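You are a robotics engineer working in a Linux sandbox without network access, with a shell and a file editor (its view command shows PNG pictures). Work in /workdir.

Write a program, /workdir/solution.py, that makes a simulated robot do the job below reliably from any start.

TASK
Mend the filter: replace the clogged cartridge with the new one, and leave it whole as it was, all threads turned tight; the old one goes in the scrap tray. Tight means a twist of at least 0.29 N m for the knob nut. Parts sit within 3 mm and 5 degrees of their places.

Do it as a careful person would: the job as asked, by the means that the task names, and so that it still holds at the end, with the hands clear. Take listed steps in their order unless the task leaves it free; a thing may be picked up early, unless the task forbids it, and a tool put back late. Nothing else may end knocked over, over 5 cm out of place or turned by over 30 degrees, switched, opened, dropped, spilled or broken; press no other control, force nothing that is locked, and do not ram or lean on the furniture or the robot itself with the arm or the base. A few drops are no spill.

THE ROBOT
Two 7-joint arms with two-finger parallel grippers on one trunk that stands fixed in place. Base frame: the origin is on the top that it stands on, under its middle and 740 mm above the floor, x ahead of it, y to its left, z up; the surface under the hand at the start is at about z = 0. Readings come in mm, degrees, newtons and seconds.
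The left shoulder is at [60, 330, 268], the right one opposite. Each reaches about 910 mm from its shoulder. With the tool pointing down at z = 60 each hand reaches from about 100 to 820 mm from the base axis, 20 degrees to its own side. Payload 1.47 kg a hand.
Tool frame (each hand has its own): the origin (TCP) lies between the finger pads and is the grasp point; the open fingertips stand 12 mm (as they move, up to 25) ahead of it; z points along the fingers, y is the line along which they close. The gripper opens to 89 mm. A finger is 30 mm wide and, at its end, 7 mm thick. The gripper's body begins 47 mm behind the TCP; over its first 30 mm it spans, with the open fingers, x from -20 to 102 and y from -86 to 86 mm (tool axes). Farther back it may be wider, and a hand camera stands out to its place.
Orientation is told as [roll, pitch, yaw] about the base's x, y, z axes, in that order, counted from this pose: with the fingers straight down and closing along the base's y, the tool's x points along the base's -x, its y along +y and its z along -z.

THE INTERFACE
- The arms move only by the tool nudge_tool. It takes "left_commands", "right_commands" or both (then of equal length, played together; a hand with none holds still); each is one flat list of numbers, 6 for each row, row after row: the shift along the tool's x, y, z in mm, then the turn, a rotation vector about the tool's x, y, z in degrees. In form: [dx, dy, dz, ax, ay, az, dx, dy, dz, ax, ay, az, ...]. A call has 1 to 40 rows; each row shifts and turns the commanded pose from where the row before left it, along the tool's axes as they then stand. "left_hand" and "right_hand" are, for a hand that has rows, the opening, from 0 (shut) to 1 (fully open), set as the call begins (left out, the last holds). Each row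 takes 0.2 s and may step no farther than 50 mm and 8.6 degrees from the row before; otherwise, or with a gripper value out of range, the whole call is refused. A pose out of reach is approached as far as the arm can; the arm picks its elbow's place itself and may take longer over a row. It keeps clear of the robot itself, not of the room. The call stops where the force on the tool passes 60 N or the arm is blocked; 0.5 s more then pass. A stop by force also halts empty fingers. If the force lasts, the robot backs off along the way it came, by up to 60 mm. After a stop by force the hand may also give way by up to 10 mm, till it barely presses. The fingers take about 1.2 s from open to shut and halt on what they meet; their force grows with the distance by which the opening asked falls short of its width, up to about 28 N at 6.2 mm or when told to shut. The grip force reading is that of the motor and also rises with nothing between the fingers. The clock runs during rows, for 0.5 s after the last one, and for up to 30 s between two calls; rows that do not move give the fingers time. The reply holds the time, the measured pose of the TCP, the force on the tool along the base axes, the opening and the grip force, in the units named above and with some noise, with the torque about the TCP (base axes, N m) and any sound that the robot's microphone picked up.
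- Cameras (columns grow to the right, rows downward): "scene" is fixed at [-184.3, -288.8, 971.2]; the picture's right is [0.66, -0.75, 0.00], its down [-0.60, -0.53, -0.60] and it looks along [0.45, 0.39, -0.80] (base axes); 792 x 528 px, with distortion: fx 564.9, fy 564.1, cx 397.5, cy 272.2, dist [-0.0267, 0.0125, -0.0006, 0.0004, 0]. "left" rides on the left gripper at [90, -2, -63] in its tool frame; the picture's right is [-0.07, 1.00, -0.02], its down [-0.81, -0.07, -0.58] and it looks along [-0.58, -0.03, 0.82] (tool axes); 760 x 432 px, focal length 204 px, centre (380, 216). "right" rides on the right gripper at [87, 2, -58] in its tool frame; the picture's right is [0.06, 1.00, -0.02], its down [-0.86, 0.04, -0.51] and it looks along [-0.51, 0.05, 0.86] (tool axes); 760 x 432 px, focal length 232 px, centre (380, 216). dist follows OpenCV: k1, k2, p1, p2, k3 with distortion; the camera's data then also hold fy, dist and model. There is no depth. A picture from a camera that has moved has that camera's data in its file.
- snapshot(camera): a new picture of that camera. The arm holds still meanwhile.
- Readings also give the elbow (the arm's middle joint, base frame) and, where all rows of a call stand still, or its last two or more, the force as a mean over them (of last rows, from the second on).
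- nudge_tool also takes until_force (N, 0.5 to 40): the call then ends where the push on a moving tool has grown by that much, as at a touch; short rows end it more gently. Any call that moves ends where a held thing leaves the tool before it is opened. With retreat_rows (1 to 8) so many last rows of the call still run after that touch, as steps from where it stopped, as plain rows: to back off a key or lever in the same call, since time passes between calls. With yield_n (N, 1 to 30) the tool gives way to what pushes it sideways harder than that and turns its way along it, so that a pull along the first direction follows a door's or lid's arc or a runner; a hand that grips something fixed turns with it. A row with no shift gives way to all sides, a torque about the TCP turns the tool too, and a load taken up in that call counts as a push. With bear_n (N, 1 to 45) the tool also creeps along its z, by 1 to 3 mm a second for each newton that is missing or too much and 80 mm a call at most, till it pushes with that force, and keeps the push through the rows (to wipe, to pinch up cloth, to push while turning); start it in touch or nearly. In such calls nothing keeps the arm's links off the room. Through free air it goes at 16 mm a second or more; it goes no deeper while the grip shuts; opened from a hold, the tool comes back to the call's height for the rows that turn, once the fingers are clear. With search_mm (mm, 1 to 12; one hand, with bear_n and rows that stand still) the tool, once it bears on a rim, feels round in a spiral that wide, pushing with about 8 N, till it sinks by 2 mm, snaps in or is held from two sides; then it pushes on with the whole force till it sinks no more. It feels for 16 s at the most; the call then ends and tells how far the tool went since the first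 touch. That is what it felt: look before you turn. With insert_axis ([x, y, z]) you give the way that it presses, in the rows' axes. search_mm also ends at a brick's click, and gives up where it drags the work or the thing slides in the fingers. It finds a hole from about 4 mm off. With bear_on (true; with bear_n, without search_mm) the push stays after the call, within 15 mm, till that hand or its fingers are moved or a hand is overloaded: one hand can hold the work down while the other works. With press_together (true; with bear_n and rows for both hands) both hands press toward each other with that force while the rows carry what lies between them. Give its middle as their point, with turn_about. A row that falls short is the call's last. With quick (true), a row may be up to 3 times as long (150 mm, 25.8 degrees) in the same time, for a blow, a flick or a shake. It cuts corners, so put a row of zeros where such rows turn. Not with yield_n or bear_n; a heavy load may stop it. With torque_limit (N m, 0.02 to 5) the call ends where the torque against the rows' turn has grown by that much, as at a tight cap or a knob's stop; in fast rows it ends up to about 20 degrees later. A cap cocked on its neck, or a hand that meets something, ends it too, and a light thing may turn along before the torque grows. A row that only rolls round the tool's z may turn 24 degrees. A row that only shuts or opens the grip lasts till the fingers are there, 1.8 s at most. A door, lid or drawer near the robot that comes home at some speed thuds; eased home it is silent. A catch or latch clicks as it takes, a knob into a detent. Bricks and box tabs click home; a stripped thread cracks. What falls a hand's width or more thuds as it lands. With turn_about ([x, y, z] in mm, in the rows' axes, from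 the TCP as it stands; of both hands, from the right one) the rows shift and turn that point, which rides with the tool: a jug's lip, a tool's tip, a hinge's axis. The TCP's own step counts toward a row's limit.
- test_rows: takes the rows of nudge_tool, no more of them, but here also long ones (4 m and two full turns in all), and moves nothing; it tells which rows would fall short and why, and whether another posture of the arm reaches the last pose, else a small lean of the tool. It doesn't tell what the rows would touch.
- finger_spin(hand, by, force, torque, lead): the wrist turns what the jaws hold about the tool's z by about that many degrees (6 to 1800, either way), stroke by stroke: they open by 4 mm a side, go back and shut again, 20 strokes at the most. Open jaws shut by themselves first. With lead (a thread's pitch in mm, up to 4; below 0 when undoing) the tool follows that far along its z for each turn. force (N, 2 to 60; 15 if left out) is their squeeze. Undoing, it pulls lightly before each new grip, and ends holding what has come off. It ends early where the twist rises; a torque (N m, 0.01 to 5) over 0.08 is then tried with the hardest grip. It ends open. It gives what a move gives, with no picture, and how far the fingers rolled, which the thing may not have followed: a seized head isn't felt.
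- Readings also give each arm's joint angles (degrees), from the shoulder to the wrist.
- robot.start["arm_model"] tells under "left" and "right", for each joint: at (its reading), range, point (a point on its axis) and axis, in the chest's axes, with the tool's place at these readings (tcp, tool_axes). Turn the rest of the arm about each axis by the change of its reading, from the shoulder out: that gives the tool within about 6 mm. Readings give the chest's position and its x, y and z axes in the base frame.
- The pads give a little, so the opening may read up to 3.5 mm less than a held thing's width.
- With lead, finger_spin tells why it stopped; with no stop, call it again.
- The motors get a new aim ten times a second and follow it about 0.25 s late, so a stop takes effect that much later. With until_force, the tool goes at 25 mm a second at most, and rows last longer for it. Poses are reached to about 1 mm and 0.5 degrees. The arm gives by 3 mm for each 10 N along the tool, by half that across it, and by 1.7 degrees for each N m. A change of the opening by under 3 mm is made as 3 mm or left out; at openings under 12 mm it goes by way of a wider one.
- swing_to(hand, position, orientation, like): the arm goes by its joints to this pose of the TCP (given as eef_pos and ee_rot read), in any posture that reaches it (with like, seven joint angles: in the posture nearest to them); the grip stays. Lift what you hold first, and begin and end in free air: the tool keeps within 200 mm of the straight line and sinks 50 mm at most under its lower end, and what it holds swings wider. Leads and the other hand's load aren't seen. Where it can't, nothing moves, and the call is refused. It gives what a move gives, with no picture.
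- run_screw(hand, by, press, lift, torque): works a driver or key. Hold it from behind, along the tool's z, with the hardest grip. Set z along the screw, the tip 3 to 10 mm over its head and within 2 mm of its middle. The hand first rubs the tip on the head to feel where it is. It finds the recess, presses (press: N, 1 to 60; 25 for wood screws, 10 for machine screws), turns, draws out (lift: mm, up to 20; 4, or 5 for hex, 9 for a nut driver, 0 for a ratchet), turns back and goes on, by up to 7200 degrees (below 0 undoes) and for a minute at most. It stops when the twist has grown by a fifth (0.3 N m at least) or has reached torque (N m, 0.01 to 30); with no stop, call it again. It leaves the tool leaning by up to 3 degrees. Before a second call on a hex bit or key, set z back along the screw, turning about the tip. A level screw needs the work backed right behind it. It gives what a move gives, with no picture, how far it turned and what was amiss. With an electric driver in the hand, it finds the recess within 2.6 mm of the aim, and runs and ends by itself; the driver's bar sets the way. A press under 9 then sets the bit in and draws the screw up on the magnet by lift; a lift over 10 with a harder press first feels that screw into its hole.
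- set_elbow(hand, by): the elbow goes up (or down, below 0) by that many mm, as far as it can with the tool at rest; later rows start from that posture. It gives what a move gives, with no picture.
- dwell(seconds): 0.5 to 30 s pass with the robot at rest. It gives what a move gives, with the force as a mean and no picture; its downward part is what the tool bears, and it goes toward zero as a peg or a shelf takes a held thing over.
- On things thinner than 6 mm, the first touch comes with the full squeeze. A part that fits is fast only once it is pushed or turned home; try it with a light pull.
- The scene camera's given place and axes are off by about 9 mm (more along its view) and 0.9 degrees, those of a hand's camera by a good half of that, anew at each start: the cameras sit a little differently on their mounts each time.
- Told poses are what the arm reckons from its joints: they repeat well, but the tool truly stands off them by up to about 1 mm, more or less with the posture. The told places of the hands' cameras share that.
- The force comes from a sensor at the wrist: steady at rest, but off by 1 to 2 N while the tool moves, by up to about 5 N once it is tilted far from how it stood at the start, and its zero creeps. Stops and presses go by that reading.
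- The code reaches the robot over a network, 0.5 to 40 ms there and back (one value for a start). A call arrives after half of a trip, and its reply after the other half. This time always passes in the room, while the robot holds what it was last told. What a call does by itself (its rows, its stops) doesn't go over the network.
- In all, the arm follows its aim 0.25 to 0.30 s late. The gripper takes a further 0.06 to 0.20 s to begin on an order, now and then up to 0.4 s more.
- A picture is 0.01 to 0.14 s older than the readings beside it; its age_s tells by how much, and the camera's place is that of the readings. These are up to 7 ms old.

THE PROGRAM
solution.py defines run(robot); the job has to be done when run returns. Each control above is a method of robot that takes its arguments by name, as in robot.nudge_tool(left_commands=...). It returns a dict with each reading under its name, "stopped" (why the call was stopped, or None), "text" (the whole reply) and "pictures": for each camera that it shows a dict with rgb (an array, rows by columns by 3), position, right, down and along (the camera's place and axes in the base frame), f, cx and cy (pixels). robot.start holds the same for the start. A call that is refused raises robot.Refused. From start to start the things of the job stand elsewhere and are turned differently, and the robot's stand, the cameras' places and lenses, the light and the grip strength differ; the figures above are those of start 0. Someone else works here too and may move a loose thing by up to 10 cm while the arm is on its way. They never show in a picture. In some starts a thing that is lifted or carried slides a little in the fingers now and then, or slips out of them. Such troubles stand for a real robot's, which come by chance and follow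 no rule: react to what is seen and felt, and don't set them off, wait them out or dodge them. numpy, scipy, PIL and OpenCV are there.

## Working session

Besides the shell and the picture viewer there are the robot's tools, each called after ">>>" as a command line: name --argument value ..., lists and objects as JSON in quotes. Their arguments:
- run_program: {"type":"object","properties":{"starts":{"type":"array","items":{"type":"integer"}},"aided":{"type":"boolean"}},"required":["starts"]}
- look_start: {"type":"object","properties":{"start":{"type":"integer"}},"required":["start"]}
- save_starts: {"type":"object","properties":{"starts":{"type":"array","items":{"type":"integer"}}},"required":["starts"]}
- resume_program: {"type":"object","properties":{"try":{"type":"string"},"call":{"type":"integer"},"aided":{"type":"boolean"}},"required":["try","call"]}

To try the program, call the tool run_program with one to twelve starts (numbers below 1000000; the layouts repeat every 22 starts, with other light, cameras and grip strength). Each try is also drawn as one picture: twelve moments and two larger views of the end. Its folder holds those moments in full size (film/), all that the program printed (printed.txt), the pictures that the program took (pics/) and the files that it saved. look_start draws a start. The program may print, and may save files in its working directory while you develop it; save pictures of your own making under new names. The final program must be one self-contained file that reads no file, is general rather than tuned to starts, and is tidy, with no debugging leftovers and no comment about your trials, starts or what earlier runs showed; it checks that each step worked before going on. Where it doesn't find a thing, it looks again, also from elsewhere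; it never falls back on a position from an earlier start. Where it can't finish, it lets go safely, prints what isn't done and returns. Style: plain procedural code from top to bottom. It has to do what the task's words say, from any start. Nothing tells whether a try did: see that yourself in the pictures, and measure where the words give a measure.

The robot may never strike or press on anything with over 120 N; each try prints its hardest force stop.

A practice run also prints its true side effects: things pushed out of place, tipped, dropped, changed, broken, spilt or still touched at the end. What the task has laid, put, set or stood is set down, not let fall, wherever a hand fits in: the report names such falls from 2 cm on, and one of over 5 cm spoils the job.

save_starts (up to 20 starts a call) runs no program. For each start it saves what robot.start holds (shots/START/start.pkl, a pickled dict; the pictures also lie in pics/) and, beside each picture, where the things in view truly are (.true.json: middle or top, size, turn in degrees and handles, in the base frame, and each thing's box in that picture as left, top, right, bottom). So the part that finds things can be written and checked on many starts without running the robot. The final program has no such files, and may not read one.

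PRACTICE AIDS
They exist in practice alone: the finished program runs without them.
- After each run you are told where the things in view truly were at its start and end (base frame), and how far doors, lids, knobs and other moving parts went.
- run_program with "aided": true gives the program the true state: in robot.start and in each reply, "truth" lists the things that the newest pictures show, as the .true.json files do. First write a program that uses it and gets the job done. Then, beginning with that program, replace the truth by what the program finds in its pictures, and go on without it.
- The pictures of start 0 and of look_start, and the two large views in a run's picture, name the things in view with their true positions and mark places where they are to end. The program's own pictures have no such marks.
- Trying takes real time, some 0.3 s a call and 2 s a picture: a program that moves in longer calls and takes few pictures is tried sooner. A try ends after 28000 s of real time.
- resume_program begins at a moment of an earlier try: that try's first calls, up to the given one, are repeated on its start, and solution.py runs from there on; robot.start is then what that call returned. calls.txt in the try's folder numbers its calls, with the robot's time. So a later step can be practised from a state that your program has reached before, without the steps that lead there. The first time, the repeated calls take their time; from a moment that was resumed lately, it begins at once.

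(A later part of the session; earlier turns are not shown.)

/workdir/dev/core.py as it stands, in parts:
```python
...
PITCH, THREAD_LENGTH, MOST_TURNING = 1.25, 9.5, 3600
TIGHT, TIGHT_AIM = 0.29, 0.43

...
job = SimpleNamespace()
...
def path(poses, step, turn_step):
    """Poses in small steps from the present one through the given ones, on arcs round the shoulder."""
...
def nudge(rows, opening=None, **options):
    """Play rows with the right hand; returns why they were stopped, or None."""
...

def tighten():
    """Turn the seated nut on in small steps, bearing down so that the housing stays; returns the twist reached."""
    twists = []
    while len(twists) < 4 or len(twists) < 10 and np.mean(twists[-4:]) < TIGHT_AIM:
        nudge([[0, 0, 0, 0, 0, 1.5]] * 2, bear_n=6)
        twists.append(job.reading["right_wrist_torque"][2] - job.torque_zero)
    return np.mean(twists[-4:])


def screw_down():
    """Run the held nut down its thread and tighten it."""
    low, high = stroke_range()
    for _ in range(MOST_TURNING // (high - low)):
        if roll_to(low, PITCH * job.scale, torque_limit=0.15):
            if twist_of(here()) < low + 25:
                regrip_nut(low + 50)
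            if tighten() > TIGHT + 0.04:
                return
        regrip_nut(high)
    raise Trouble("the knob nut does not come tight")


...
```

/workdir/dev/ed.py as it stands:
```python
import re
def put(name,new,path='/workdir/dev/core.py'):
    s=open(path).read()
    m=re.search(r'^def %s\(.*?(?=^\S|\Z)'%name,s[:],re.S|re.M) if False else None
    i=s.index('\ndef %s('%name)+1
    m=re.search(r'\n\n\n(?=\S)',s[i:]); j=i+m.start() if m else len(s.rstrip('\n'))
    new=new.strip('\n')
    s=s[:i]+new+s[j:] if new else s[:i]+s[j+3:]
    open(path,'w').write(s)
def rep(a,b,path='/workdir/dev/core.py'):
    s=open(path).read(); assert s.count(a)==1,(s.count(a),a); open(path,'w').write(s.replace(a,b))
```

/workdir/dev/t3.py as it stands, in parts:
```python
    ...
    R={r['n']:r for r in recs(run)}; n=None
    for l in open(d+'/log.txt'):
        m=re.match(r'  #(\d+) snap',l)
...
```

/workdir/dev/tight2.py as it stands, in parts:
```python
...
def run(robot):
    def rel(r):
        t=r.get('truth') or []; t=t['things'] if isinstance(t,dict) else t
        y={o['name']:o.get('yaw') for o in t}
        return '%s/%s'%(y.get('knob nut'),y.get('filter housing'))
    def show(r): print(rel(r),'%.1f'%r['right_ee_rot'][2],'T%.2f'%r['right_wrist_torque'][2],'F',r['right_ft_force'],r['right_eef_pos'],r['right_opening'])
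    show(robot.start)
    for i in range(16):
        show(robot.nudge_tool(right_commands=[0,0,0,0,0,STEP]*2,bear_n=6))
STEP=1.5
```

>>> run_program --starts '[1012,1013,1014,1015,1016,1017,1018,1019,1020,1021,1022]'

```text
start 1012: the program ran to its end; ended at 424 s after 281 calls; force stops 0; side effects: none; picture: runs/039_start1012/film.png
truly, at the start (base frame, mm): filter housing middle [163.0, 69.0, 74.0], turned -71.0 degrees; new cartridge middle [308.0, 149.0, 41.0], turned -78.0 degrees; filter cover middle [163.0, 69.0, 102.0], turned -71.0 degrees; knob nut middle [163.0, 69.0, 146.0], turned 73.0 degrees; clogged cartridge middle [163.0, 69.0, 65.0], turned -71.0 degrees; tray top [266.0, -178.0, 4.0], turned -82.0 degrees; leaflet middle [579.0, 371.0, 132.0], turned -87.0 degrees; scrap tray middle [266.0, -178.0, 17.0], turned -82.0 degrees
truly, at the end (base frame, mm): filter housing middle [164.0, 69.0, 74.0], turned -70.0 degrees; new cartridge middle [164.0, 69.0, 65.0], turned -65.0 degrees; filter cover middle [164.0, 69.0, 102.0], turned 40.0 degrees; knob nut middle [164.0, 69.0, 146.0], turned -35.0 degrees; clogged cartridge middle [266.0, -178.0, 45.0], turned -109.0 degrees; tray top [266.0, -178.0, 4.0], turned -82.0 degrees; scrap tray middle [266.0, -178.0, 17.0], turned -82.0 degrees
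The filter is mended.

start 1013: the program ran to its end; ended at 387 s after 249 calls; force stops 0; side effects: none; picture: runs/039_start1013/film.png
truly, at the start (base frame, mm): filter housing middle [213.0, 128.0, 73.0], turned -94.0 degrees; new cartridge middle [212.0, 271.0, 39.0], turned 93.0 degrees; filter cover middle [213.0, 128.0, 101.0], turned -94.0 degrees; knob nut middle [213.0, 128.0, 146.0], turned 55.0 degrees; clogged cartridge middle [213.0, 128.0, 63.0], turned -94.0 degrees; tray top [260.0, -184.0, 2.0], turned -85.0 degrees; leaflet middle [456.0, 217.0, 130.0], turned -91.0 degrees; scrap tray middle [260.0, -184.0, 15.0], turned -85.0 degrees
truly, at the end (base frame, mm): filter housing middle [213.0, 128.0, 73.0], turned -94.0 degrees; new cartridge middle [213.0, 128.0, 63.0], turned 150.0 degrees; filter cover middle [213.0, 128.0, 101.0], turned -95.0 degrees; knob nut middle [213.0, 128.0, 145.0], turned -60.0 degrees; clogged cartridge middle [260.0, -183.0, 43.0], turned -130.0 degrees; tray top [260.0, -184.0, 2.0], turned -85.0 degrees; scrap tray middle [260.0, -184.0, 15.0], turned -85.0 degrees
The filter is mended.

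start 1014: the program ran to its end; ended at 530 s after 346 calls; force stops 0; side effects: none; picture: runs/039_start1014/film.png
truly, at the start (base frame, mm): filter housing middle [242.0, -23.0, 69.0], turned -138.0 degrees; new cartridge middle [161.0, 140.0, 34.0], turned -130.0 degrees; filter cover middle [242.0, -23.0, 100.0], turned -138.0 degrees; knob nut middle [242.0, -23.0, 147.0], turned -56.0 degrees; clogged cartridge middle [242.0, -23.0, 60.0], turned -138.0 degrees; tray top [323.0, -219.0, -6.0], turned -92.0 degrees; leaflet middle [532.0, 331.0, 123.0], turned -93.0 degrees; scrap tray middle [323.0, -219.0, 9.0], turned -92.0 degrees
truly, at the end (base frame, mm): filter housing middle [242.0, -23.0, 69.0], turned -138.0 degrees; new cartridge middle [242.0, -24.0, 60.0], turned -148.0 degrees; filter cover middle [242.0, -24.0, 100.0], turned -138.0 degrees; knob nut middle [242.0, -23.0, 146.0], turned -48.0 degrees; clogged cartridge middle [321.0, -219.0, 38.0], turned -179.0 degrees; tray top [324.0, -218.0, -6.0], turned -92.0 degrees; scrap tray middle [324.0, -218.0, 9.0], turned -92.0 degrees
Trying to take the knob nut off: the knob nut slipped out of the fingers.
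Trying to take the knob nut off: the knob nut slipped out of the fingers.
The filter is mended.

start 1015: the program ran to its end; ended at 422 s after 272 calls; force stops 0; side effects: none; picture: runs/039_start1015/film.png
truly, at the start (base frame, mm): filter housing middle [280.0, -111.0, 69.0], turned -142.0 degrees; new cartridge middle [194.0, 305.0, 35.0], turned 58.0 degrees; filter cover middle [280.0, -111.0, 98.0], turned -142.0 degrees; knob nut middle [280.0, -111.0, 143.0], turned 80.0 degrees; clogged cartridge middle [280.0, -111.0, 60.0], turned -142.0 degrees; tray top [236.0, -335.0, -2.0], turned -99.0 degrees; scrap tray middle [236.0, -335.0, 13.0], turned -99.0 degrees
truly, at the end (base frame, mm): filter housing middle [280.0, -111.0, 69.0], turned -142.0 degrees; new cartridge middle [279.0, -111.0, 60.0], turned 100.0 degrees; filter cover middle [280.0, -111.0, 98.0], turned -135.0 degrees; knob nut middle [280.0, -111.0, 141.0], turned 83.0 degrees; clogged cartridge middle [236.0, -336.0, 40.0], turned 171.0 degrees; tray top [236.0, -335.0, -2.0], turned -99.0 degrees; scrap tray middle [236.0, -335.0, 13.0], turned -99.0 degrees
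The filter is mended.

start 1016: the program ran to its end; ended at 622 s after 389 calls; force stops 0; side effects: none; picture: runs/039_start1016/film.png
truly, at the start (base frame, mm): filter housing middle [249.0, -29.0, 70.0], turned -83.0 degrees; new cartridge middle [238.0, 133.0, 34.0], turned 18.0 degrees; filter cover middle [249.0, -29.0, 100.0], turned -83.0 degrees; knob nut middle [249.0, -29.0, 147.0], turned 89.0 degrees; clogged cartridge middle [249.0, -29.0, 60.0], turned -83.0 degrees; tray top [281.0, -292.0, -6.0], turned -83.0 degrees; leaflet middle [561.0, 252.0, 123.0], turned -85.0 degrees; scrap tray middle [281.0, -292.0, 7.0], turned -83.0 degrees
truly, at the end (base frame, mm): 
Trying to take the cover off: the cover slipped out of the fingers.
Trying to fit the new cartridge: the new cartridge slipped out of the fingers.
Trying to fit the new cartridge: the hand did not get where it should.
The filter is mended.

start 1017: the program ran to its end; ended at 408 s after 259 calls; force stops 0; side effects: none; picture: runs/039_start1017/film.png
truly, at the start (base frame, mm): filter housing middle [348.0, 95.0, 74.0], turned -147.0 degrees; new cartridge middle [191.0, 145.0, 40.0], turned -68.0 degrees; filter cover middle [348.0, 95.0, 104.0], turned -147.0 degrees; knob nut middle [348.0, 95.0, 149.0], turned -172.0 degrees; clogged cartridge middle [348.0, 95.0, 65.0], turned -147.0 degrees; tray top [302.0, -153.0, 2.0], turned -87.0 degrees; scrap tray middle [302.0, -153.0, 15.0], turned -87.0 degrees; leaflet middle [592.0, 377.0, 130.0], turned -77.0 degrees
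truly, at the end (base frame, mm): filter housing middle [348.0, 95.0, 74.0], turned -147.0 degrees; new cartridge middle [347.0, 95.0, 65.0], turned -87.0 degrees; filter cover middle [348.0, 95.0, 104.0], turned -148.0 degrees; knob nut middle [348.0, 95.0, 148.0], turned 161.0 degrees; clogged cartridge middle [304.0, -152.0, 44.0], turned -167.0 degrees; tray top [302.0, -153.0, 2.0], turned -87.0 degrees; scrap tray middle [302.0, -153.0, 15.0], turned -87.0 degrees
The filter is mended.

start 1018: the program ran to its end; ended at 393 s after 255 calls; force stops 0; side effects: none; picture: runs/039_start1018/film.png
truly, at the start (base frame, mm): filter housing middle [301.0, -112.0, 71.0], turned -35.0 degrees; new cartridge middle [222.0, 76.0, 36.0], turned -3.0 degrees; filter cover middle [301.0, -112.0, 100.0], turned -35.0 degrees; knob nut middle [301.0, -112.0, 144.0], turned -35.0 degrees; clogged cartridge middle [301.0, -112.0, 61.0], turned -35.0 degrees; tray top [251.0, -337.0, -2.0], turned -88.0 degrees; leaflet middle [565.0, 128.0, 127.0], turned -90.0 degrees; scrap tray middle [251.0, -337.0, 11.0], turned -88.0 degrees
truly, at the end (base frame, mm): filter housing middle [301.0, -113.0, 71.0], turned -36.0 degrees; new cartridge middle [301.0, -112.0, 61.0], turned -27.0 degrees; filter cover middle [301.0, -113.0, 100.0], turned -35.0 degrees; knob nut middle [301.0, -113.0, 144.0], turned 38.0 degrees; clogged cartridge middle [249.0, -338.0, 40.0], turned -83.0 degrees; tray top [252.0, -337.0, -2.0], turned -88.0 degrees; scrap tray middle [252.0, -337.0, 11.0], turned -88.0 degrees
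The filter is mended.

start 1019: the program ran to its end; ended at 421 s after 265 calls; force stops 0; side effects: none; picture: runs/039_start1019/film.png
truly, at the start (base frame, mm): filter housing middle [265.0, 54.0, 78.0], turned -85.0 degrees; new cartridge middle [389.0, 252.0, 42.0], turned 170.0 degrees; filter cover middle [265.0, 54.0, 108.0], turned -85.0 degrees; knob nut middle [265.0, 54.0, 154.0], turned -85.0 degrees; clogged cartridge middle [265.0, 54.0, 68.0], turned -85.0 degrees; tray top [278.0, -274.0, 3.0], turned -80.0 degrees; scrap tray middle [278.0, -274.0, 16.0], turned -80.0 degrees; leaflet middle [591.0, 139.0, 131.0], turned -78.0 degrees
truly, at the end (base frame, mm): filter housing middle [264.0, 54.0, 78.0], turned -84.0 degrees; new cartridge middle [264.0, 54.0, 68.0], turned 172.0 degrees; filter cover middle [264.0, 54.0, 108.0], turned -85.0 degrees; knob nut middle [264.0, 54.0, 154.0], turned -111.0 degrees; clogged cartridge middle [280.0, -274.0, 46.0], turned -132.0 degrees; tray top [278.0, -274.0, 3.0], turned -80.0 degrees; scrap tray middle [278.0, -274.0, 16.0], turned -80.0 degrees
The filter is mended.

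start 1020: the program ran to its end; ended at 376 s after 244 calls; force stops 0; side effects: none; picture: runs/039_start1020/film.png
truly, at the start (base frame, mm): filter housing middle [191.0, 73.0, 71.0], turned -79.0 degrees; new cartridge middle [222.0, 220.0, 37.0], turned 20.0 degrees; filter cover middle [191.0, 73.0, 100.0], turned -79.0 degrees; knob nut middle [191.0, 73.0, 146.0], turned 54.0 degrees; clogged cartridge middle [191.0, 73.0, 61.0], turned -79.0 degrees; tray top [285.0, -188.0, -1.0], turned -86.0 degrees; leaflet middle [464.0, 414.0, 127.0], turned -64.0 degrees; scrap tray middle [285.0, -188.0, 13.0], turned -86.0 degrees
truly, at the end (base frame, mm): filter housing middle [191.0, 73.0, 71.0], turned -79.0 degrees; new cartridge middle [191.0, 73.0, 61.0], turned 18.0 degrees; filter cover middle [191.0, 73.0, 100.0], turned -76.0 degrees; knob nut middle [191.0, 73.0, 144.0], turned -51.0 degrees; clogged cartridge middle [286.0, -187.0, 41.0], turned -122.0 degrees; tray top [285.0, -188.0, -1.0], turned -86.0 degrees; scrap tray middle [285.0, -188.0, 13.0], turned -86.0 degrees
The filter is mended.

start 1021: the program ran to its end; ended at 423 s after 285 calls; force stops 0; side effects: none; picture: runs/039_start1021/film.png
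truly, at the start (base frame, mm): filter housing middle [302.0, 32.0, 68.0], turned -75.0 degrees; new cartridge middle [414.0, 144.0, 35.0], turned 95.0 degrees; filter cover middle [302.0, 32.0, 96.0], turned -75.0 degrees; knob nut middle [302.0, 32.0, 140.0], turned -115.0 degrees; clogged cartridge middle [302.0, 32.0, 59.0], turned -75.0 degrees; tray top [289.0, -207.0, -2.0], turned -112.0 degrees; scrap tray middle [289.0, -207.0, 12.0], turned -112.0 degrees; leaflet middle [627.0, 164.0, 127.0], turned -87.0 degrees
truly, at the end (base frame, mm): filter housing middle [302.0, 30.0, 68.0], turned -102.0 degrees; new cartridge middle [302.0, 31.0, 59.0], turned 72.0 degrees; filter cover middle [303.0, 30.0, 96.0], turned -91.0 degrees; knob nut middle [302.0, 30.0, 139.0], turned -113.0 degrees; clogged cartridge middle [290.0, -207.0, 39.0], turned -103.0 degrees; tray top [290.0, -207.0, -2.0], turned -112.0 degrees; scrap tray middle [290.0, -207.0, 13.0], turned -112.0 degrees
The filter is mended.

start 1022: the program ran to its end; ended at 514 s after 343 calls; force stops 0; side effects: none; picture: runs/039_start1022/film.png
truly, at the start (base frame, mm): filter housing middle [325.0, 36.0, 70.0], turned -43.0 degrees; new cartridge middle [90.0, 198.0, 35.0], turned -14.0 degrees; filter cover middle [325.0, 36.0, 99.0], turned -43.0 degrees; knob nut middle [325.0, 36.0, 144.0], turned -108.0 degrees; clogged cartridge middle [325.0, 36.0, 60.0], turned -43.0 degrees; tray top [283.0, -186.0, -3.0], turned -100.0 degrees; leaflet middle [559.0, 225.0, 126.0], turned -79.0 degrees; scrap tray middle [283.0, -186.0, 12.0], turned -100.0 degrees
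truly, at the end (base frame, mm): filter housing middle [325.0, 35.0, 70.0], turned -43.0 degrees; new cartridge middle [324.0, 35.0, 60.0], turned -148.0 degrees; filter cover middle [325.0, 35.0, 99.0], turned -43.0 degrees; knob nut middle [325.0, 35.0, 143.0], turned -179.0 degrees; clogged cartridge middle [283.0, -186.0, 40.0], turned -64.0 degrees; tray top [283.0, -186.0, -3.0], turned -100.0 degrees; scrap tray middle [283.0, -186.0, 12.0], turned -100.0 degrees
Trying to fit the new cartridge: the new cartridge slipped out of the fingers.
The filter is mended.
```

View /workdir/runs/039_start1016/film.png

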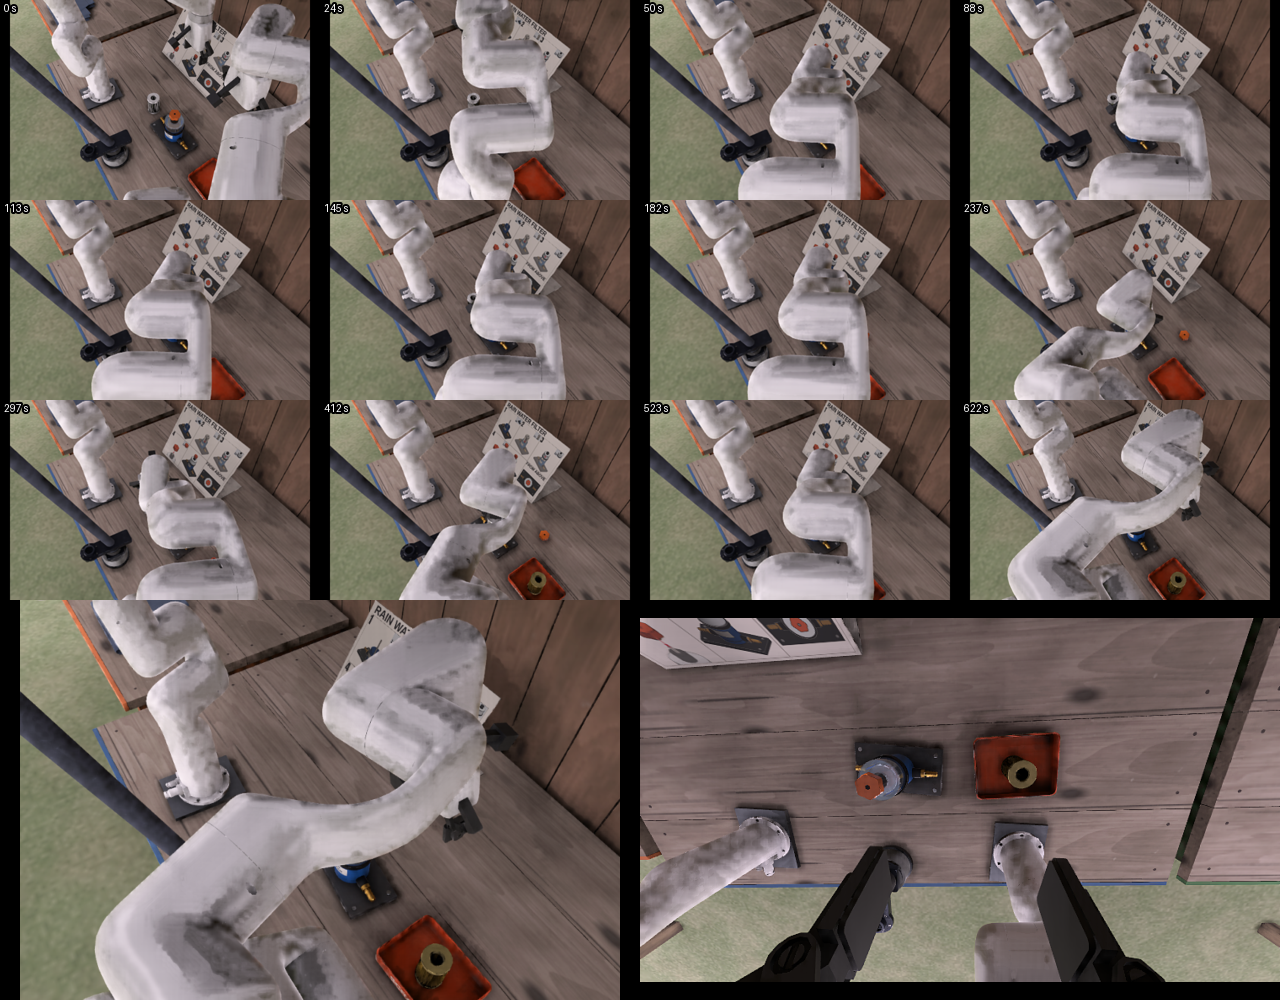

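View /workdir/runs/039_start1021/film.png

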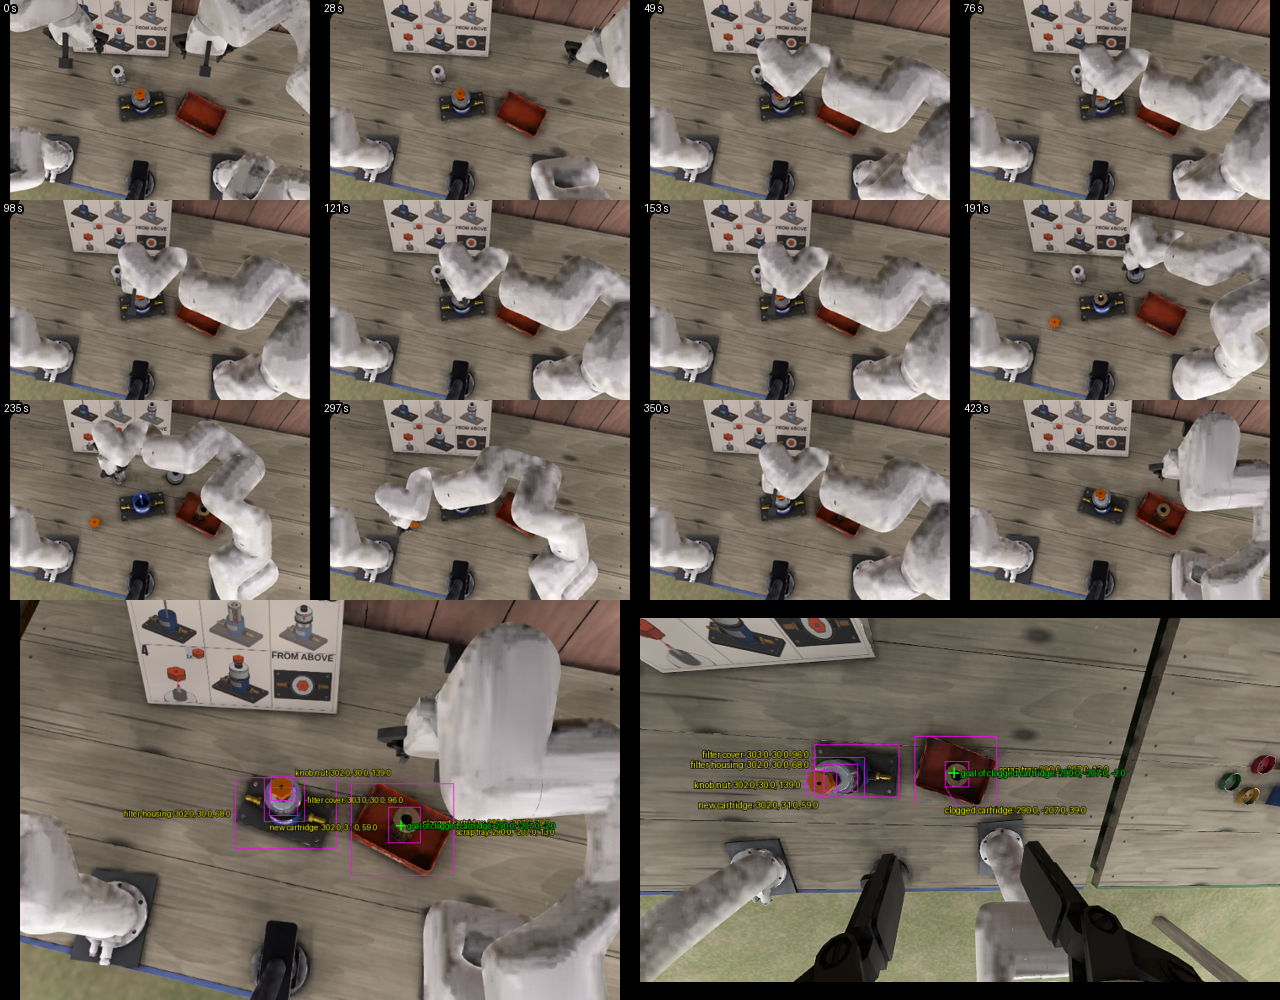

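```bash
cd /workdir; tail -62 runs/039_start1021/calls.txt | tr '\n' ';' | sed 's/nudge_tool/n/g'; echo; tail -40 runs/039_start1016/calls.txt | tr '\n' ';' | sed 's/nudge_tool/n/g'; ls runs/039_start1016 runs/039_start1016/film
```

```text
224 321.1 s n;225 322.0 s n;226 324.8 s n;227 326.6 s n;228 329.4 s n;229 330.5 s n;230 333.2 s n;231 335.1 s n;232 337.8 s n;233 339.0 s n;234 341.8 s n;235 343.1 s n;236 345.9 s n;237 347.0 s n;238 349.7 s n;239 351.5 s n;240 354.2 s n;241 355.3 s n;242 358.1 s n;243 359.2 s n;244 361.9 s n;245 363.1 s n;246 365.8 s n;247 367.7 s n;248 370.4 s n;249 371.5 s n;250 374.3 s n;251 376.1 s n;252 378.9 s n;253 380.0 s n;254 382.8 s n;255 384.1 s n;256 386.8 s n;257 387.9 s n;258 390.8 s n;259 392.4 s n;260 394.2 s n;261 395.2 s n;262 396.1 s n;263 397.1 s n;264 398.0 s n;265 398.9 s n;266 399.9 s n;267 400.8 s n;268 401.7 s n;269 402.7 s n;270 403.7 s n;271 405.3 s n;272 407.0 s n;273 408.9 s n;274 409.7 s n;275 410.6 s n;276 411.6 s n;277 412.5 s n;278 413.4 s n;279 414.4 s n;280 415.9 s n;281 415.9 s snapshot;282 417.1 s n;283 418.1 s n;284 418.1 s snapshot;285 423.0 s n;
350 555.2 s n;351 558.0 s n;352 559.9 s n;353 562.6 s n;354 563.6 s n;355 566.4 s n;356 568.3 s n;357 571.0 s n;358 572.2 s n;359 574.9 s n;360 576.8 s n;361 579.6 s n;362 581.1 s n;363 583.9 s n;364 585.8 s n;365 588.5 s n;366 589.7 s n;367 592.5 s n;368 594.4 s n;369 597.1 s n;370 598.3 s n;371 601.0 s n;372 602.9 s n;373 604.0 s n;374 604.9 s n;375 605.9 s n;376 606.8 s n;377 607.8 s n;378 608.8 s n;379 609.7 s n;380 610.8 s n;381 611.7 s n;382 612.7 s n;383 613.6 s n;384 615.6 s n;385 615.6 s snapshot;386 616.9 s n;387 617.9 s n;388 617.9 s snapshot;389 621.7 s n;runs/039_start1016:
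calls.txt
film
film.png
pics
printed.txt
solution.py

runs/039_start1016/film:
00_0s.png
01_24s.png
02_50s.png
03_88s.png
04_113s.png
05_145s.png
06_182s.png
07_237s.png
08_297s.png
09_412s.png
10_523s.png
11_622s.png
```

```bash
cd /workdir; cmp solution.py dev/core_v5.py && echo same; sed 's/range(16)/range(10)/' dev/tight2.py > solution.py; cat solution.py
```

```text
same
import numpy as np
def run(robot):
    def rel(r):
        t=r.get('truth') or []; t=t['things'] if isinstance(t,dict) else t
        y={o['name']:o.get('yaw') for o in t}
        return '%s/%s'%(y.get('knob nut'),y.get('filter housing'))
    def show(r): print(rel(r),'%.1f'%r['right_ee_rot'][2],'T%.2f'%r['right_wrist_torque'][2],'F',r['right_ft_force'],r['right_eef_pos'],r['right_opening'])
    show(robot.start)
    for i in range(10):
        show(robot.nudge_tool(right_commands=[0,0,0,0,0,STEP]*2,bear_n=6))
STEP=1.5
```

>>> resume_program --try "039_start1021" --call 260 --aided true

```text
start 1021: the program ran to its end; ended at 404 s after 10 calls; force stops 0; side effects: rf knob is still touched; picture: runs/040_start1021/film.png
truly, at the start (base frame, mm): filter housing middle [302.0, 32.0, 68.0], turned -75.0 degrees; new cartridge middle [414.0, 144.0, 35.0], turned 95.0 degrees; filter cover middle [302.0, 32.0, 96.0], turned -75.0 degrees; knob nut middle [302.0, 32.0, 140.0], turned -115.0 degrees; clogged cartridge middle [302.0, 32.0, 59.0], turned -75.0 degrees; tray top [289.0, -207.0, -2.0], turned -112.0 degrees; scrap tray middle [289.0, -207.0, 12.0], turned -112.0 degrees; leaflet middle [627.0, 164.0, 127.0], turned -87.0 degrees
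truly, at the end (base frame, mm): filter housing middle [302.0, 31.0, 68.0], turned -83.0 degrees; new cartridge middle [302.0, 31.0, 59.0], turned 90.0 degrees; filter cover middle [303.0, 31.0, 96.0], turned -73.0 degrees; knob nut middle [302.0, 31.0, 139.0], turned -97.0 degrees; clogged cartridge middle [290.0, -207.0, 39.0], turned -103.0 degrees; tray top [290.0, -207.0, -2.0], turned -112.0 degrees; scrap tray middle [290.0, -207.0, 13.0], turned -112.0 degrees; leaflet middle [627.0, 164.0, 127.0], turned -87.0 degrees
-69.0/-76.0 -112.9 T-0.21 F [-0.3, 1.5, 0.0] [301.3, 30.2, 153.4] 40.3
-71.0/-76.0 -115.4 T-0.06 F [-2.8, -3.7, 8.3] [301.4, 30.3, 153.4] 40.3
-74.0/-77.0 -118.5 T0.16 F [-0.4, -2.5, 5.9] [302.0, 30.7, 153.2] 40.3
-77.0/-77.0 -121.4 T0.33 F [-1.1, 0.5, 6.0] [302.0, 30.7, 153.2] 40.3
-80.0/-77.0 -124.0 T0.50 F [-2.0, -0.4, 8.2] [301.9, 30.7, 153.2] 40.3
-83.0/-77.0 -127.0 T0.19 F [-1.0, -1.7, 7.8] [301.8, 30.8, 153.2] 40.3
-85.0/-78.0 -129.9 T0.42 F [-1.0, 0.9, 5.8] [301.9, 30.7, 153.2] 40.3
-88.0/-79.0 -133.0 T0.09 F [1.7, -2.1, 5.0] [302.0, 30.9, 153.1] 40.3
-91.0/-80.0 -136.1 T0.43 F [-1.0, 1.7, 5.1] [302.4, 30.6, 153.1] 40.3
-94.0/-82.0 -139.1 T0.28 F [-1.3, -0.7, 7.6] [302.3, 30.9, 153.0] 40.3
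-97.0/-83.0 -141.9 T0.30 F [1.5, -0.5, 3.6] [302.3, 30.5, 153.0] 40.3
```

```bash
cd /workdir; sed 's/range(16)/range(12)/; s/bear_n=6/bear_n=14/' dev/tight2.py > solution.py
```

```text
(no output)
```

>>> resume_program --try "039_start1021" --call 260 --aided true

```text
start 1021: the program ran to its end; ended at 405 s after 12 calls; force stops 0; side effects: rf knob is still touched; picture: runs/041_start1021/film.png
truly, at the start (base frame, mm): filter housing middle [302.0, 32.0, 68.0], turned -75.0 degrees; new cartridge middle [414.0, 144.0, 35.0], turned 95.0 degrees; filter cover middle [302.0, 32.0, 96.0], turned -75.0 degrees; knob nut middle [302.0, 32.0, 140.0], turned -115.0 degrees; clogged cartridge middle [302.0, 32.0, 59.0], turned -75.0 degrees; tray top [289.0, -207.0, -2.0], turned -112.0 degrees; scrap tray middle [289.0, -207.0, 12.0], turned -112.0 degrees; leaflet middle [627.0, 164.0, 127.0], turned -87.0 degrees
truly, at the end (base frame, mm): filter housing middle [304.0, 33.0, 68.0], turned -79.0 degrees; new cartridge middle [303.0, 33.0, 59.0], turned 95.0 degrees; filter cover middle [304.0, 33.0, 96.0], turned -68.0 degrees; knob nut middle [304.0, 33.0, 139.0], turned -99.0 degrees; clogged cartridge middle [290.0, -207.0, 39.0], turned -103.0 degrees; tray top [290.0, -207.0, -2.0], turned -112.0 degrees; scrap tray middle [290.0, -207.0, 13.0], turned -112.0 degrees; leaflet middle [627.0, 164.0, 127.0], turned -87.0 degrees
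-69.0/-76.0 -112.9 T-0.21 F [-0.3, 1.5, 0.0] [301.3, 30.2, 153.4] 40.3
-71.0/-77.0 -115.4 T0.31 F [-5.3, -7.4, 17.5] [301.7, 30.5, 153.3] 40.3
-74.0/-77.0 -118.1 T0.10 F [-1.0, -2.0, 10.3] [301.8, 30.7, 153.3] 40.3
-77.0/-77.0 -121.3 T0.23 F [-2.1, -3.9, 13.2] [301.8, 30.7, 153.3] 40.3
-80.0/-77.0 -123.9 T0.12 F [-1.9, -3.5, 12.4] [301.8, 30.9, 153.2] 40.3
-82.0/-77.0 -126.9 T0.43 F [-3.2, -3.6, 13.6] [301.8, 30.9, 153.1] 40.3
-85.0/-77.0 -129.9 T0.63 F [-2.4, -3.1, 13.4] [302.3, 31.3, 153.1] 40.3
-88.0/-78.0 -133.0 T0.63 F [-0.8, -3.8, 15.3] [302.8, 31.8, 152.9] 40.3
-91.0/-78.0 -135.6 T0.18 F [0.1, -1.4, 12.4] [302.9, 31.9, 152.8] 40.3
-93.0/-78.0 -138.4 T0.35 F [0.6, -1.7, 12.4] [303.0, 32.0, 152.8] 40.3
-96.0/-78.0 -141.5 T0.69 F [-2.0, -0.7, 13.2] [303.2, 32.2, 152.7] 40.3
-98.0/-79.0 -144.1 T0.76 F [1.8, -1.5, 12.7] [303.3, 32.6, 152.7] 40.3
-99.0/-79.0 -147.2 T0.77 F [1.2, -1.9, 14.7] [303.6, 32.8, 152.5] 40.3
```

```bash
cd /workdir; cp dev/core.py solution.py; for f in runs/0[123]*/log.txt; do awk -v F=$f '/^> (remove_|fit_|scrap_|measure_)/{s=$2} /MOVED filter housing/{print F,s,$0}' $f; done | sed 's#runs/##; s#/log.txt##; s/MOVED filter housing//' | cut -c1-150 | tail -50
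```

```text
020_start23 remove_cover    [190.0 121.0 76.0] -67.0 -> [195.0 123.0 73.0] -67.0 tilt 0 seen at #607
020_start23 remove_cover    [195.0 123.0 73.0] -67.0 -> [190.0 121.0 76.0] -67.0 tilt 4 seen at #635
020_start23 remove_cover    [192.0 122.0 75.0] -67.0 -> [189.0 120.0 77.0] -67.0 tilt 5 seen at #637
020_start23 remove_cover    [188.0 120.0 77.0] -67.0 -> [195.0 123.0 73.0] -67.0 tilt 0 seen at #639
020_start23 remove_cover    [195.0 123.0 73.0] -67.0 -> [189.0 120.0 77.0] -67.0 tilt 5 seen at #673
020_start23 remove_cover    [189.0 120.0 77.0] -67.0 -> [191.0 121.0 75.0] -67.0 tilt 3 seen at #674
020_start23 remove_cover    [191.0 121.0 75.0] -67.0 -> [188.0 120.0 77.0] -67.0 tilt 5 seen at #675
020_start23 remove_cover    [188.0 120.0 77.0] -67.0 -> [195.0 123.0 73.0] -67.0 tilt 0 seen at #677
020_start23 remove_cover    [195.0 123.0 73.0] -67.0 -> [192.0 122.0 75.0] -67.0 tilt 3 seen at #705
020_start23 remove_cover    [192.0 122.0 75.0] -67.0 -> [194.0 123.0 73.0] -67.0 tilt 1 seen at #706
020_start23 remove_cover    [194.0 123.0 73.0] -67.0 -> [190.0 121.0 76.0] -67.0 tilt 4 seen at #707
020_start23 remove_cover    [191.0 121.0 75.0] -67.0 -> [195.0 123.0 73.0] -67.0 tilt 0 seen at #709
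020_start23 remove_cover    [195.0 123.0 73.0] -67.0 -> [190.0 121.0 76.0] -67.0 tilt 4 seen at #762
020_start23 remove_cover    [191.0 121.0 75.0] -67.0 -> [189.0 120.0 77.0] -67.0 tilt 5 seen at #764
020_start23 remove_cover    [189.0 120.0 77.0] -67.0 -> [195.0 123.0 73.0] -67.0 tilt 0 seen at #766
020_start23 remove_cover    [193.0 122.0 74.0] -67.0 -> [189.0 120.0 77.0] -67.0 tilt 5 seen at #794
020_start23 remove_cover    [188.0 120.0 77.0] -67.0 -> [195.0 123.0 73.0] -67.0 tilt 0 seen at #798
020_start23 remove_cover    [193.0 122.0 74.0] -67.0 -> [188.0 120.0 77.0] -67.0 tilt 5 seen at #851
020_start23 remove_cover    [190.0 120.0 76.0] -67.0 -> [187.0 119.0 78.0] -67.0 tilt 6 seen at #853
020_start23 remove_cover    [187.0 119.0 78.0] -67.0 -> [195.0 123.0 73.0] -67.0 tilt 0 seen at #855
020_start23 remove_cover    [195.0 123.0 73.0] -67.0 -> [190.0 121.0 76.0] -67.0 tilt 4 seen at #914
020_start23 remove_cover    [192.0 121.0 75.0] -67.0 -> [189.0 120.0 76.0] -67.0 tilt 4 seen at #916
020_start23 remove_cover    [189.0 120.0 77.0] -67.0 -> [195.0 122.0 73.0] -67.0 tilt 0 seen at #918
020_start23 remove_cover    [195.0 122.0 73.0] -67.0 -> [192.0 121.0 75.0] -67.0 tilt 2 seen at #946
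020_start23 remove_cover    [192.0 121.0 75.0] -67.0 -> [194.0 122.0 73.0] -67.0 tilt 0 seen at #947
020_start23 remove_cover    [194.0 122.0 73.0] -67.0 -> [190.0 121.0 76.0] -67.0 tilt 3 seen at #948
020_start23 remove_cover    [190.0 120.0 76.0] -67.0 -> [195.0 122.0 73.0] -67.0 tilt 0 seen at #950
020_start23 remove_cover    [195.0 122.0 73.0] -67.0 -> [192.0 121.0 75.0] -67.0 tilt 2 seen at #978
020_start23 remove_cover    [192.0 121.0 75.0] -67.0 -> [194.0 122.0 73.0] -67.0 tilt 0 seen at #979
020_start23 remove_cover    [194.0 122.0 73.0] -67.0 -> [190.0 121.0 76.0] -67.0 tilt 3 seen at #980
020_start23 remove_cover    [189.0 120.0 76.0] -67.0 -> [194.0 122.0 73.0] -67.0 tilt 0 seen at #982
020_start23 remove_cover    [192.0 121.0 75.0] -67.0 -> [194.0 122.0 73.0] -67.0 tilt 0 seen at #1014
020_start23 remove_cover    [194.0 122.0 73.0] -67.0 -> [194.0 122.0 258.0] -67.0 tilt 1 seen at #1018
020_start23 remove_cover    [194.0 122.0 258.0] -67.0 -> [195.0 121.0 262.0] -68.0 tilt 1 seen at #1020
020_start23 remove_cover    [195.0 121.0 262.0] -68.0 -> [194.0 121.0 290.0] -67.0 tilt 1 seen at #1021
020_start23 remove_cover    [194.0 121.0 290.0] -67.0 -> [428.0 -128.0 250.0] -81.0 tilt 80 seen at #1022
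020_start23 remove_cover    [428.0 -128.0 250.0] -81.0 -> [430.0 -124.0 226.0] -80.0 tilt 82 seen at #1023
020_start23 remove_cover    [430.0 -124.0 226.0] -80.0 -> [434.0 -116.0 70.0] -79.0 tilt 87 seen at #1024
020_start23 remove_cover    [434.0 -116.0 70.0] -79.0 -> [430.0 -125.0 58.0] -76.0 tilt 90 seen at #1025
020_start23 remove_cover    [430.0 -125.0 58.0] -76.0 -> [430.0 -123.0 54.0] -76.0 tilt 89 seen at #1026
020_start23 remove_cover    [430.0 -123.0 54.0] -76.0 -> [418.0 -127.0 32.0] -76.0 tilt 104 seen at #1027
020_start23 remove_cover    [418.0 -127.0 32.0] -76.0 -> [551.0 -93.0 73.0] -76.0 tilt 0 seen at #1096
020_start25 fit_cover    [281.0 -112.0 69.0] -142.0 -> [276.0 -112.0 69.0] -143.0 tilt 0 seen at #418
020_start25 fit_nut    [277.0 -111.0 69.0] -143.0 -> [277.0 -111.0 69.0] -140.0 tilt 0 seen at #476
022_start38 fit_nut    [357.0 -17.0 77.0] -86.0 -> [354.0 -21.0 77.0] -87.0 tilt 0 seen at #257
022_start38 fit_nut    [354.0 -21.0 77.0] -90.0 -> [353.0 -21.0 77.0] -97.0 tilt 0 seen at #333
022_start40 fit_nut    [280.0 -55.0 66.0] -84.0 -> [277.0 -55.0 66.0] -83.0 tilt 0 seen at #231
022_start44 fit_nut    [164.0 70.0 74.0] -74.0 -> [164.0 70.0 74.0] -76.0 tilt 0 seen at #242
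023_start51 fit_nut    [263.0 53.0 78.0] -85.0 -> [263.0 52.0 78.0] -88.0 tilt 0 seen at #248
026_start70 fit_nut    [249.0 -30.0 70.0] -82.0 -> [249.0 -30.0 70.0] -89.0 tilt 0 seen at #262
```

```bash
cd /workdir; for r in runs/031_start7[3-9] runs/031_start8[0-4]; do awk '/^> unscrew/{c=7} c-->0' $r/log.txt | grep "#" | head -3 | sed -E 's/nudge//; s/\{.(until_force|right_hand)[^}]*\}//; s/STOP.*//' | cut -c1-150; echo; done
```

```text
  #49 t64  [264.3 54.4 170.1] rot[0.0 0.0 137.2] F[-3.6 -3.2 3.6] Tz0.11 o43.2  INHAND [0.8 -0.2 16.1] tilt 0 yaw -85.0 
  #52 t67  [264.2 54.3 170.2] rot[0.0 0.0 177.0] F[-2.0 -3.3 6.0] Tz-0.04 o43.2 {'bear_n': 6} INHAND [0.8 0.3 16.2] tilt 0 yaw -45.0
  #53 t68  [264.2 54.3 170.2] rot[0.0 0.0 177.0] F[-0.2 -0.1 0.1] Tz0.00 o56.0 

  #49 t66  [190.8 73.4 163.0] rot[-0.3 0.2 147.0] F[0.4 -0.2 0.3] Tz0.00 o41.6  INHAND [0.3 0.3 17.0] tilt 0 yaw 54.0 
  #52 t69  [190.9 73.4 163.1] rot[-0.1 0.2 -172.9] F[-1.9 -3.4 6.8] Tz-0.02 o41.6 {'bear_n': 6} INHAND [-0.0 0.4 17.1] tilt 0 yaw 94.0
  #53 t71  [190.9 73.4 163.1] rot[-0.1 0.2 -172.9] F[-0.2 -0.2 0.3] Tz0.00 o53.6 

  #50 t65  [302.6 31.8 157.2] rot[0.2 0.2 131.4] F[0.5 0.3 0.2] Tz-0.01 o40.0  INHAND [-0.6 0.3 17.2] tilt 0 yaw -115.0 
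  #53 t68  [302.8 32.4 157.4] rot[0.2 0.0 171.1] F[-0.4 -0.2 5.3] Tz-0.04 o40.0 {'bear_n': 6} INHAND [-0.7 0.5 17.4] tilt 0 yaw -76.0
  #54 t70  [302.7 32.3 157.4] rot[0.2 0.0 171.1] F[0.3 -0.2 0.0] Tz0.00 o52.0 

  #49 t66  [325.0 35.6 161.4] rot[0.0 0.2 129.0] F[0.9 -0.2 0.3] Tz0.00 o42.1  INHAND [-0.4 -0.3 17.4] tilt 0 yaw -108.0 
  #52 t69  [325.1 35.7 161.4] rot[0.0 0.1 168.9] F[1.6 -1.3 7.0] Tz-0.01 o42.1 {'bear_n': 6} INHAND [-0.2 -0.3 16.4] tilt 0 yaw -68.0
  #53 t71  [325.1 35.7 161.3] rot[0.0 0.1 169.0] F[0.3 0.1 0.4] Tz0.00 o54.7 

  #50 t66  [202.1 41.9 161.9] rot[0.0 -0.1 144.4] F[0.0 -0.4 0.0] Tz0.00 o41.6  INHAND [-0.1 -0.0 16.9] tilt 0 yaw -5.0 
  #53 t69  [202.1 42.0 162.0] rot[0.0 -0.1 -175.8] F[-1.5 -3.7 6.4] Tz-0.02 o41.6 {'bear_n': 6} INHAND [-0.1 -0.0 17.0] tilt 0 yaw 35.0
  #54 t70  [202.1 41.9 161.9] rot[0.0 -0.1 -175.8] F[0.0 -0.3 0.1] Tz0.00 o54.3 

  #49 t66  [223.1 -39.6 162.7] rot[-0.3 0.1 135.7] F[0.0 0.2 0.1] Tz0.00 o42.1  INHAND [-1.2 0.4 17.7] tilt 0 yaw 8.0 
  #52 t69  [223.4 -38.9 162.9] rot[-0.3 0.2 175.8] F[-1.3 -1.4 5.6] Tz-0.03 o42.1 {'bear_n': 6} INHAND [-1.5 0.3 17.9] tilt 0 yaw 48.0
  #53 t70  [223.4 -38.8 162.8] rot[-0.3 0.2 175.8] F[0.0 0.4 0.2] Tz0.00 o54.0 

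  #49 t67  [335.8 -8.5 167.8] rot[-0.3 -0.1 124.4] F[-0.4 0.0 0.2] Tz-0.04 o43.6  INHAND [-0.3 -0.4 17.8] tilt 0 yaw 92.0 
  #52 t70  [336.2 -8.1 167.9] rot[-0.3 -0.1 164.4] F[-2.8 -2.4 5.9] Tz-0.04 o43.6 {'bear_n': 6} INHAND [-0.2 0.1 17.9] tilt 0 yaw 132.0
  #53 t72  [336.2 -8.1 168.0] rot[-0.4 -0.1 164.5] F[-0.3 0.1 -0.1] Tz0.00 o56.5 

  #49 t66  [291.0 -0.6 172.8] rot[0.1 -0.4 130.0] F[0.0 -0.2 -0.1] Tz0.01 o44.8  INHAND [-0.3 -0.4 17.8] tilt 0 yaw 130.0 
  #52 t69  [291.2 -0.2 172.9] rot[0.1 -0.4 170.0] F[-1.9 -3.6 5.9] Tz-0.02 o44.8 {'bear_n': 6} INHAND [-0.1 -0.2 16.9] tilt 0 yaw 170.0
  #53 t71  [291.2 -0.2 173.0] rot[0.1 -0.4 170.0] F[0.2 -0.2 -0.1] Tz0.00 o57.8 

  #49 t61  [264.6 20.6 166.6] rot[-0.1 0.0 134.7] F[0.0 0.7 1.3] Tz0.02 o44.0  INHAND [0.0 0.9 17.6] tilt 0 yaw -102.0 
  #52 t64  [264.5 20.5 166.6] rot[0.0 0.1 174.4] F[-1.5 -1.9 5.3] Tz-0.03 o44.0 {'bear_n': 6} INHAND [-0.5 0.5 17.6] tilt 0 yaw -62.0
  #53 t65  [264.5 20.4 166.5] rot[0.0 0.1 174.4] F[-0.1 -0.2 0.3] Tz-0.01 o56.8 

  #49 t61  [358.3 -16.6 170.9] rot[0.3 0.3 121.5] F[3.4 4.4 -0.1] Tz0.05 o43.7  INHAND [-0.4 1.2 17.9] tilt 0 yaw -86.0 
  #52 t64  [358.5 -16.3 171.0] rot[0.4 0.2 161.3] F[-2.0 -1.3 5.9] Tz-0.03 o43.7 {'bear_n': 6} INHAND [-1.3 1.0 18.0] tilt 0 yaw -46.0
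  #53 t65  [358.5 -16.3 170.9] rot[0.4 0.2 161.3] F[0.3 0.0 0.1] Tz0.00 o56.2 

  #49 t62  [306.3 -35.1 160.4] rot[-0.2 -0.5 125.3] F[3.9 4.2 0.1] Tz-0.03 o40.5  INHAND [-0.1 0.2 15.4] tilt 0 yaw -140.0 
  #52 t65  [306.4 -34.8 160.4] rot[-0.1 -0.1 164.9] F[-0.1 -0.4 7.1] Tz-0.03 o40.5 {'bear_n': 6} INHAND [-0.3 0.3 15.4] tilt 0 yaw -100.0
  #53 t67  [306.4 -34.8 160.4] rot[-0.1 -0.1 164.9] F[0.3 0.0 0.0] Tz-0.01 o52.5 

  #49 t65  [279.7 -54.1 155.8] rot[-0.1 0.2 126.7] F[-0.5 -0.2 0.3] Tz0.01 o41.6  INHAND [0.0 -0.3 14.8] tilt 0 yaw 55.0 
  #52 t68  [279.8 -53.8 156.0] rot[-0.1 0.2 166.5] F[-3.4 -3.7 6.5] Tz-0.02 o41.6 {'bear_n': 6} INHAND [0.2 0.2 15.0] tilt 0 yaw 95.0
  #53 t70  [279.8 -53.9 155.9] rot[-0.1 0.2 166.5] F[-0.5 -0.1 0.1] Tz0.01 o54.0 
```

```bash
cd /workdir; cat dev/ed.py; cat > /tmp/e.py <<'E'
import sys; sys.path.insert(0,'/workdir/dev')
from ed import *
rep("TIGHT, TIGHT_AIM = 0.29, 0.43","TIGHT, TIGHT_AIM = 0.29, 0.47")
put('tighten','''def tighten():
    """Turn the seated nut on in small steps, bearing down ever harder so that the housing stays; returns the twist.

    The pads let the twist ease off after each step, so the three highest readings count.
    """
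    highest = [0, 0, 0]
    for push in range(8, 18):
        nudge([[0, 0, 0, 0, 0, 1.5]] * 2, bear_n=push)
        highest = sorted([*highest, job.reading["right_wrist_torque"][2] - job.torque_zero])[1:]
        if np.mean(highest) > TIGHT_AIM:
            break
    return np.mean(highest)
''')
rep("if tighten() > TIGHT + 0.04:","if tighten() > TIGHT + 0.06:")
E
python3 /tmp/e.py; diff dev/core.py dev/core_v5.py; sed 's/range(16)/range(10)/; s/bear_n=6/bear_n=8+i/' dev/tight2.py > solution.py
```

```text
import re
def put(name,new,path='/workdir/dev/core.py'):
    s=open(path).read()
    m=re.search(r'^def %s\(.*?(?=^\S|\Z)'%name,s[:],re.S|re.M) if False else None
    i=s.index('\ndef %s('%name)+1
    m=re.search(r'\n\n\n(?=\S)',s[i:]); j=i+m.start() if m else len(s.rstrip('\n'))
    new=new.strip('\n')
    s=s[:i]+new+s[j:] if new else s[:i]+s[j+3:]
    open(path,'w').write(s)
def rep(a,b,path='/workdir/dev/core.py'):
    s=open(path).read(); assert s.count(a)==1,(s.count(a),a); open(path,'w').write(s.replace(a,b))
39c39
< TIGHT, TIGHT_AIM = 0.29, 0.47
---
> TIGHT, TIGHT_AIM = 0.29, 0.43
734,744c734,739
<     """Turn the seated nut on in small steps, bearing down ever harder so that the housing stays; returns the twist.
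< 
<     The pads let the twist ease off after each step, so the three highest readings count.
<     """
<     highest = [0, 0, 0]
<     for push in range(8, 18):
<         nudge([[0, 0, 0, 0, 0, 1.5]] * 2, bear_n=push)
<         highest = sorted([*highest, job.reading["right_wrist_torque"][2] - job.torque_zero])[1:]
<         if np.mean(highest) > TIGHT_AIM:
<             break
<     return np.mean(highest)
---
>     """Turn the seated nut on in small steps, bearing down so that the housing stays; returns the twist reached."""
>     twists = []
>     while len(twists) < 4 or len(twists) < 10 and np.mean(twists[-4:]) < TIGHT_AIM:
>         nudge([[0, 0, 0, 0, 0, 1.5]] * 2, bear_n=6)
>         twists.append(job.reading["right_wrist_torque"][2] - job.torque_zero)
>     return np.mean(twists[-4:])
754c749
<             if tighten() > TIGHT + 0.06:
---
>             if tighten() > TIGHT + 0.04:
```

>>> resume_program --try "039_start1021" --call 260 --aided true

```text
start 1021: the program ran to its end; ended at 404 s after 10 calls; force stops 0; side effects: rf knob is still touched; picture: runs/042_start1021/film.png
truly, at the start (base frame, mm): filter housing middle [302.0, 32.0, 68.0], turned -75.0 degrees; new cartridge middle [414.0, 144.0, 35.0], turned 95.0 degrees; filter cover middle [302.0, 32.0, 96.0], turned -75.0 degrees; knob nut middle [302.0, 32.0, 140.0], turned -115.0 degrees; clogged cartridge middle [302.0, 32.0, 59.0], turned -75.0 degrees; tray top [289.0, -207.0, -2.0], turned -112.0 degrees; scrap tray middle [289.0, -207.0, 12.0], turned -112.0 degrees; leaflet middle [627.0, 164.0, 127.0], turned -87.0 degrees
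truly, at the end (base frame, mm): filter housing middle [303.0, 32.0, 68.0], turned -78.0 degrees; new cartridge middle [303.0, 33.0, 59.0], turned 95.0 degrees; filter cover middle [304.0, 32.0, 96.0], turned -68.0 degrees; knob nut middle [303.0, 32.0, 139.0], turned -96.0 degrees; clogged cartridge middle [290.0, -207.0, 39.0], turned -103.0 degrees; tray top [290.0, -207.0, -2.0], turned -112.0 degrees; scrap tray middle [290.0, -207.0, 13.0], turned -112.0 degrees; leaflet middle [627.0, 164.0, 127.0], turned -87.0 degrees
-69.0/-76.0 -112.9 T-0.21 F [-0.3, 1.5, 0.0] [301.3, 30.2, 153.4] 40.3
-71.0/-77.0 -115.5 T0.20 F [-2.7, -4.8, 10.6] [301.6, 30.4, 153.4] 40.3
-74.0/-77.0 -118.3 T0.31 F [-1.6, -2.8, 8.6] [301.8, 30.6, 153.3] 40.3
-77.0/-77.0 -121.1 T0.06 F [-0.5, -4.0, 9.5] [301.8, 30.6, 153.3] 40.3
-79.0/-77.0 -123.9 T0.20 F [-2.0, -4.4, 11.7] [301.8, 30.7, 153.3] 40.3
-82.0/-77.0 -126.9 T0.51 F [-2.5, -2.1, 11.2] [301.8, 30.7, 153.3] 40.3
-85.0/-77.0 -129.8 T0.63 F [-2.3, -4.1, 14.6] [301.8, 30.9, 153.0] 40.3
-88.0/-77.0 -132.7 T0.58 F [-1.8, -4.0, 15.5] [302.4, 31.4, 152.9] 40.3
-91.0/-78.0 -135.7 T0.74 F [-1.8, -4.1, 15.0] [302.7, 31.8, 152.8] 40.3
-94.0/-78.0 -138.5 T0.34 F [-1.7, -2.3, 15.7] [302.9, 32.0, 152.9] 40.3
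-96.0/-78.0 -141.5 T0.57 F [-2.2, -2.9, 17.5] [303.1, 32.2, 152.8] 40.3
```

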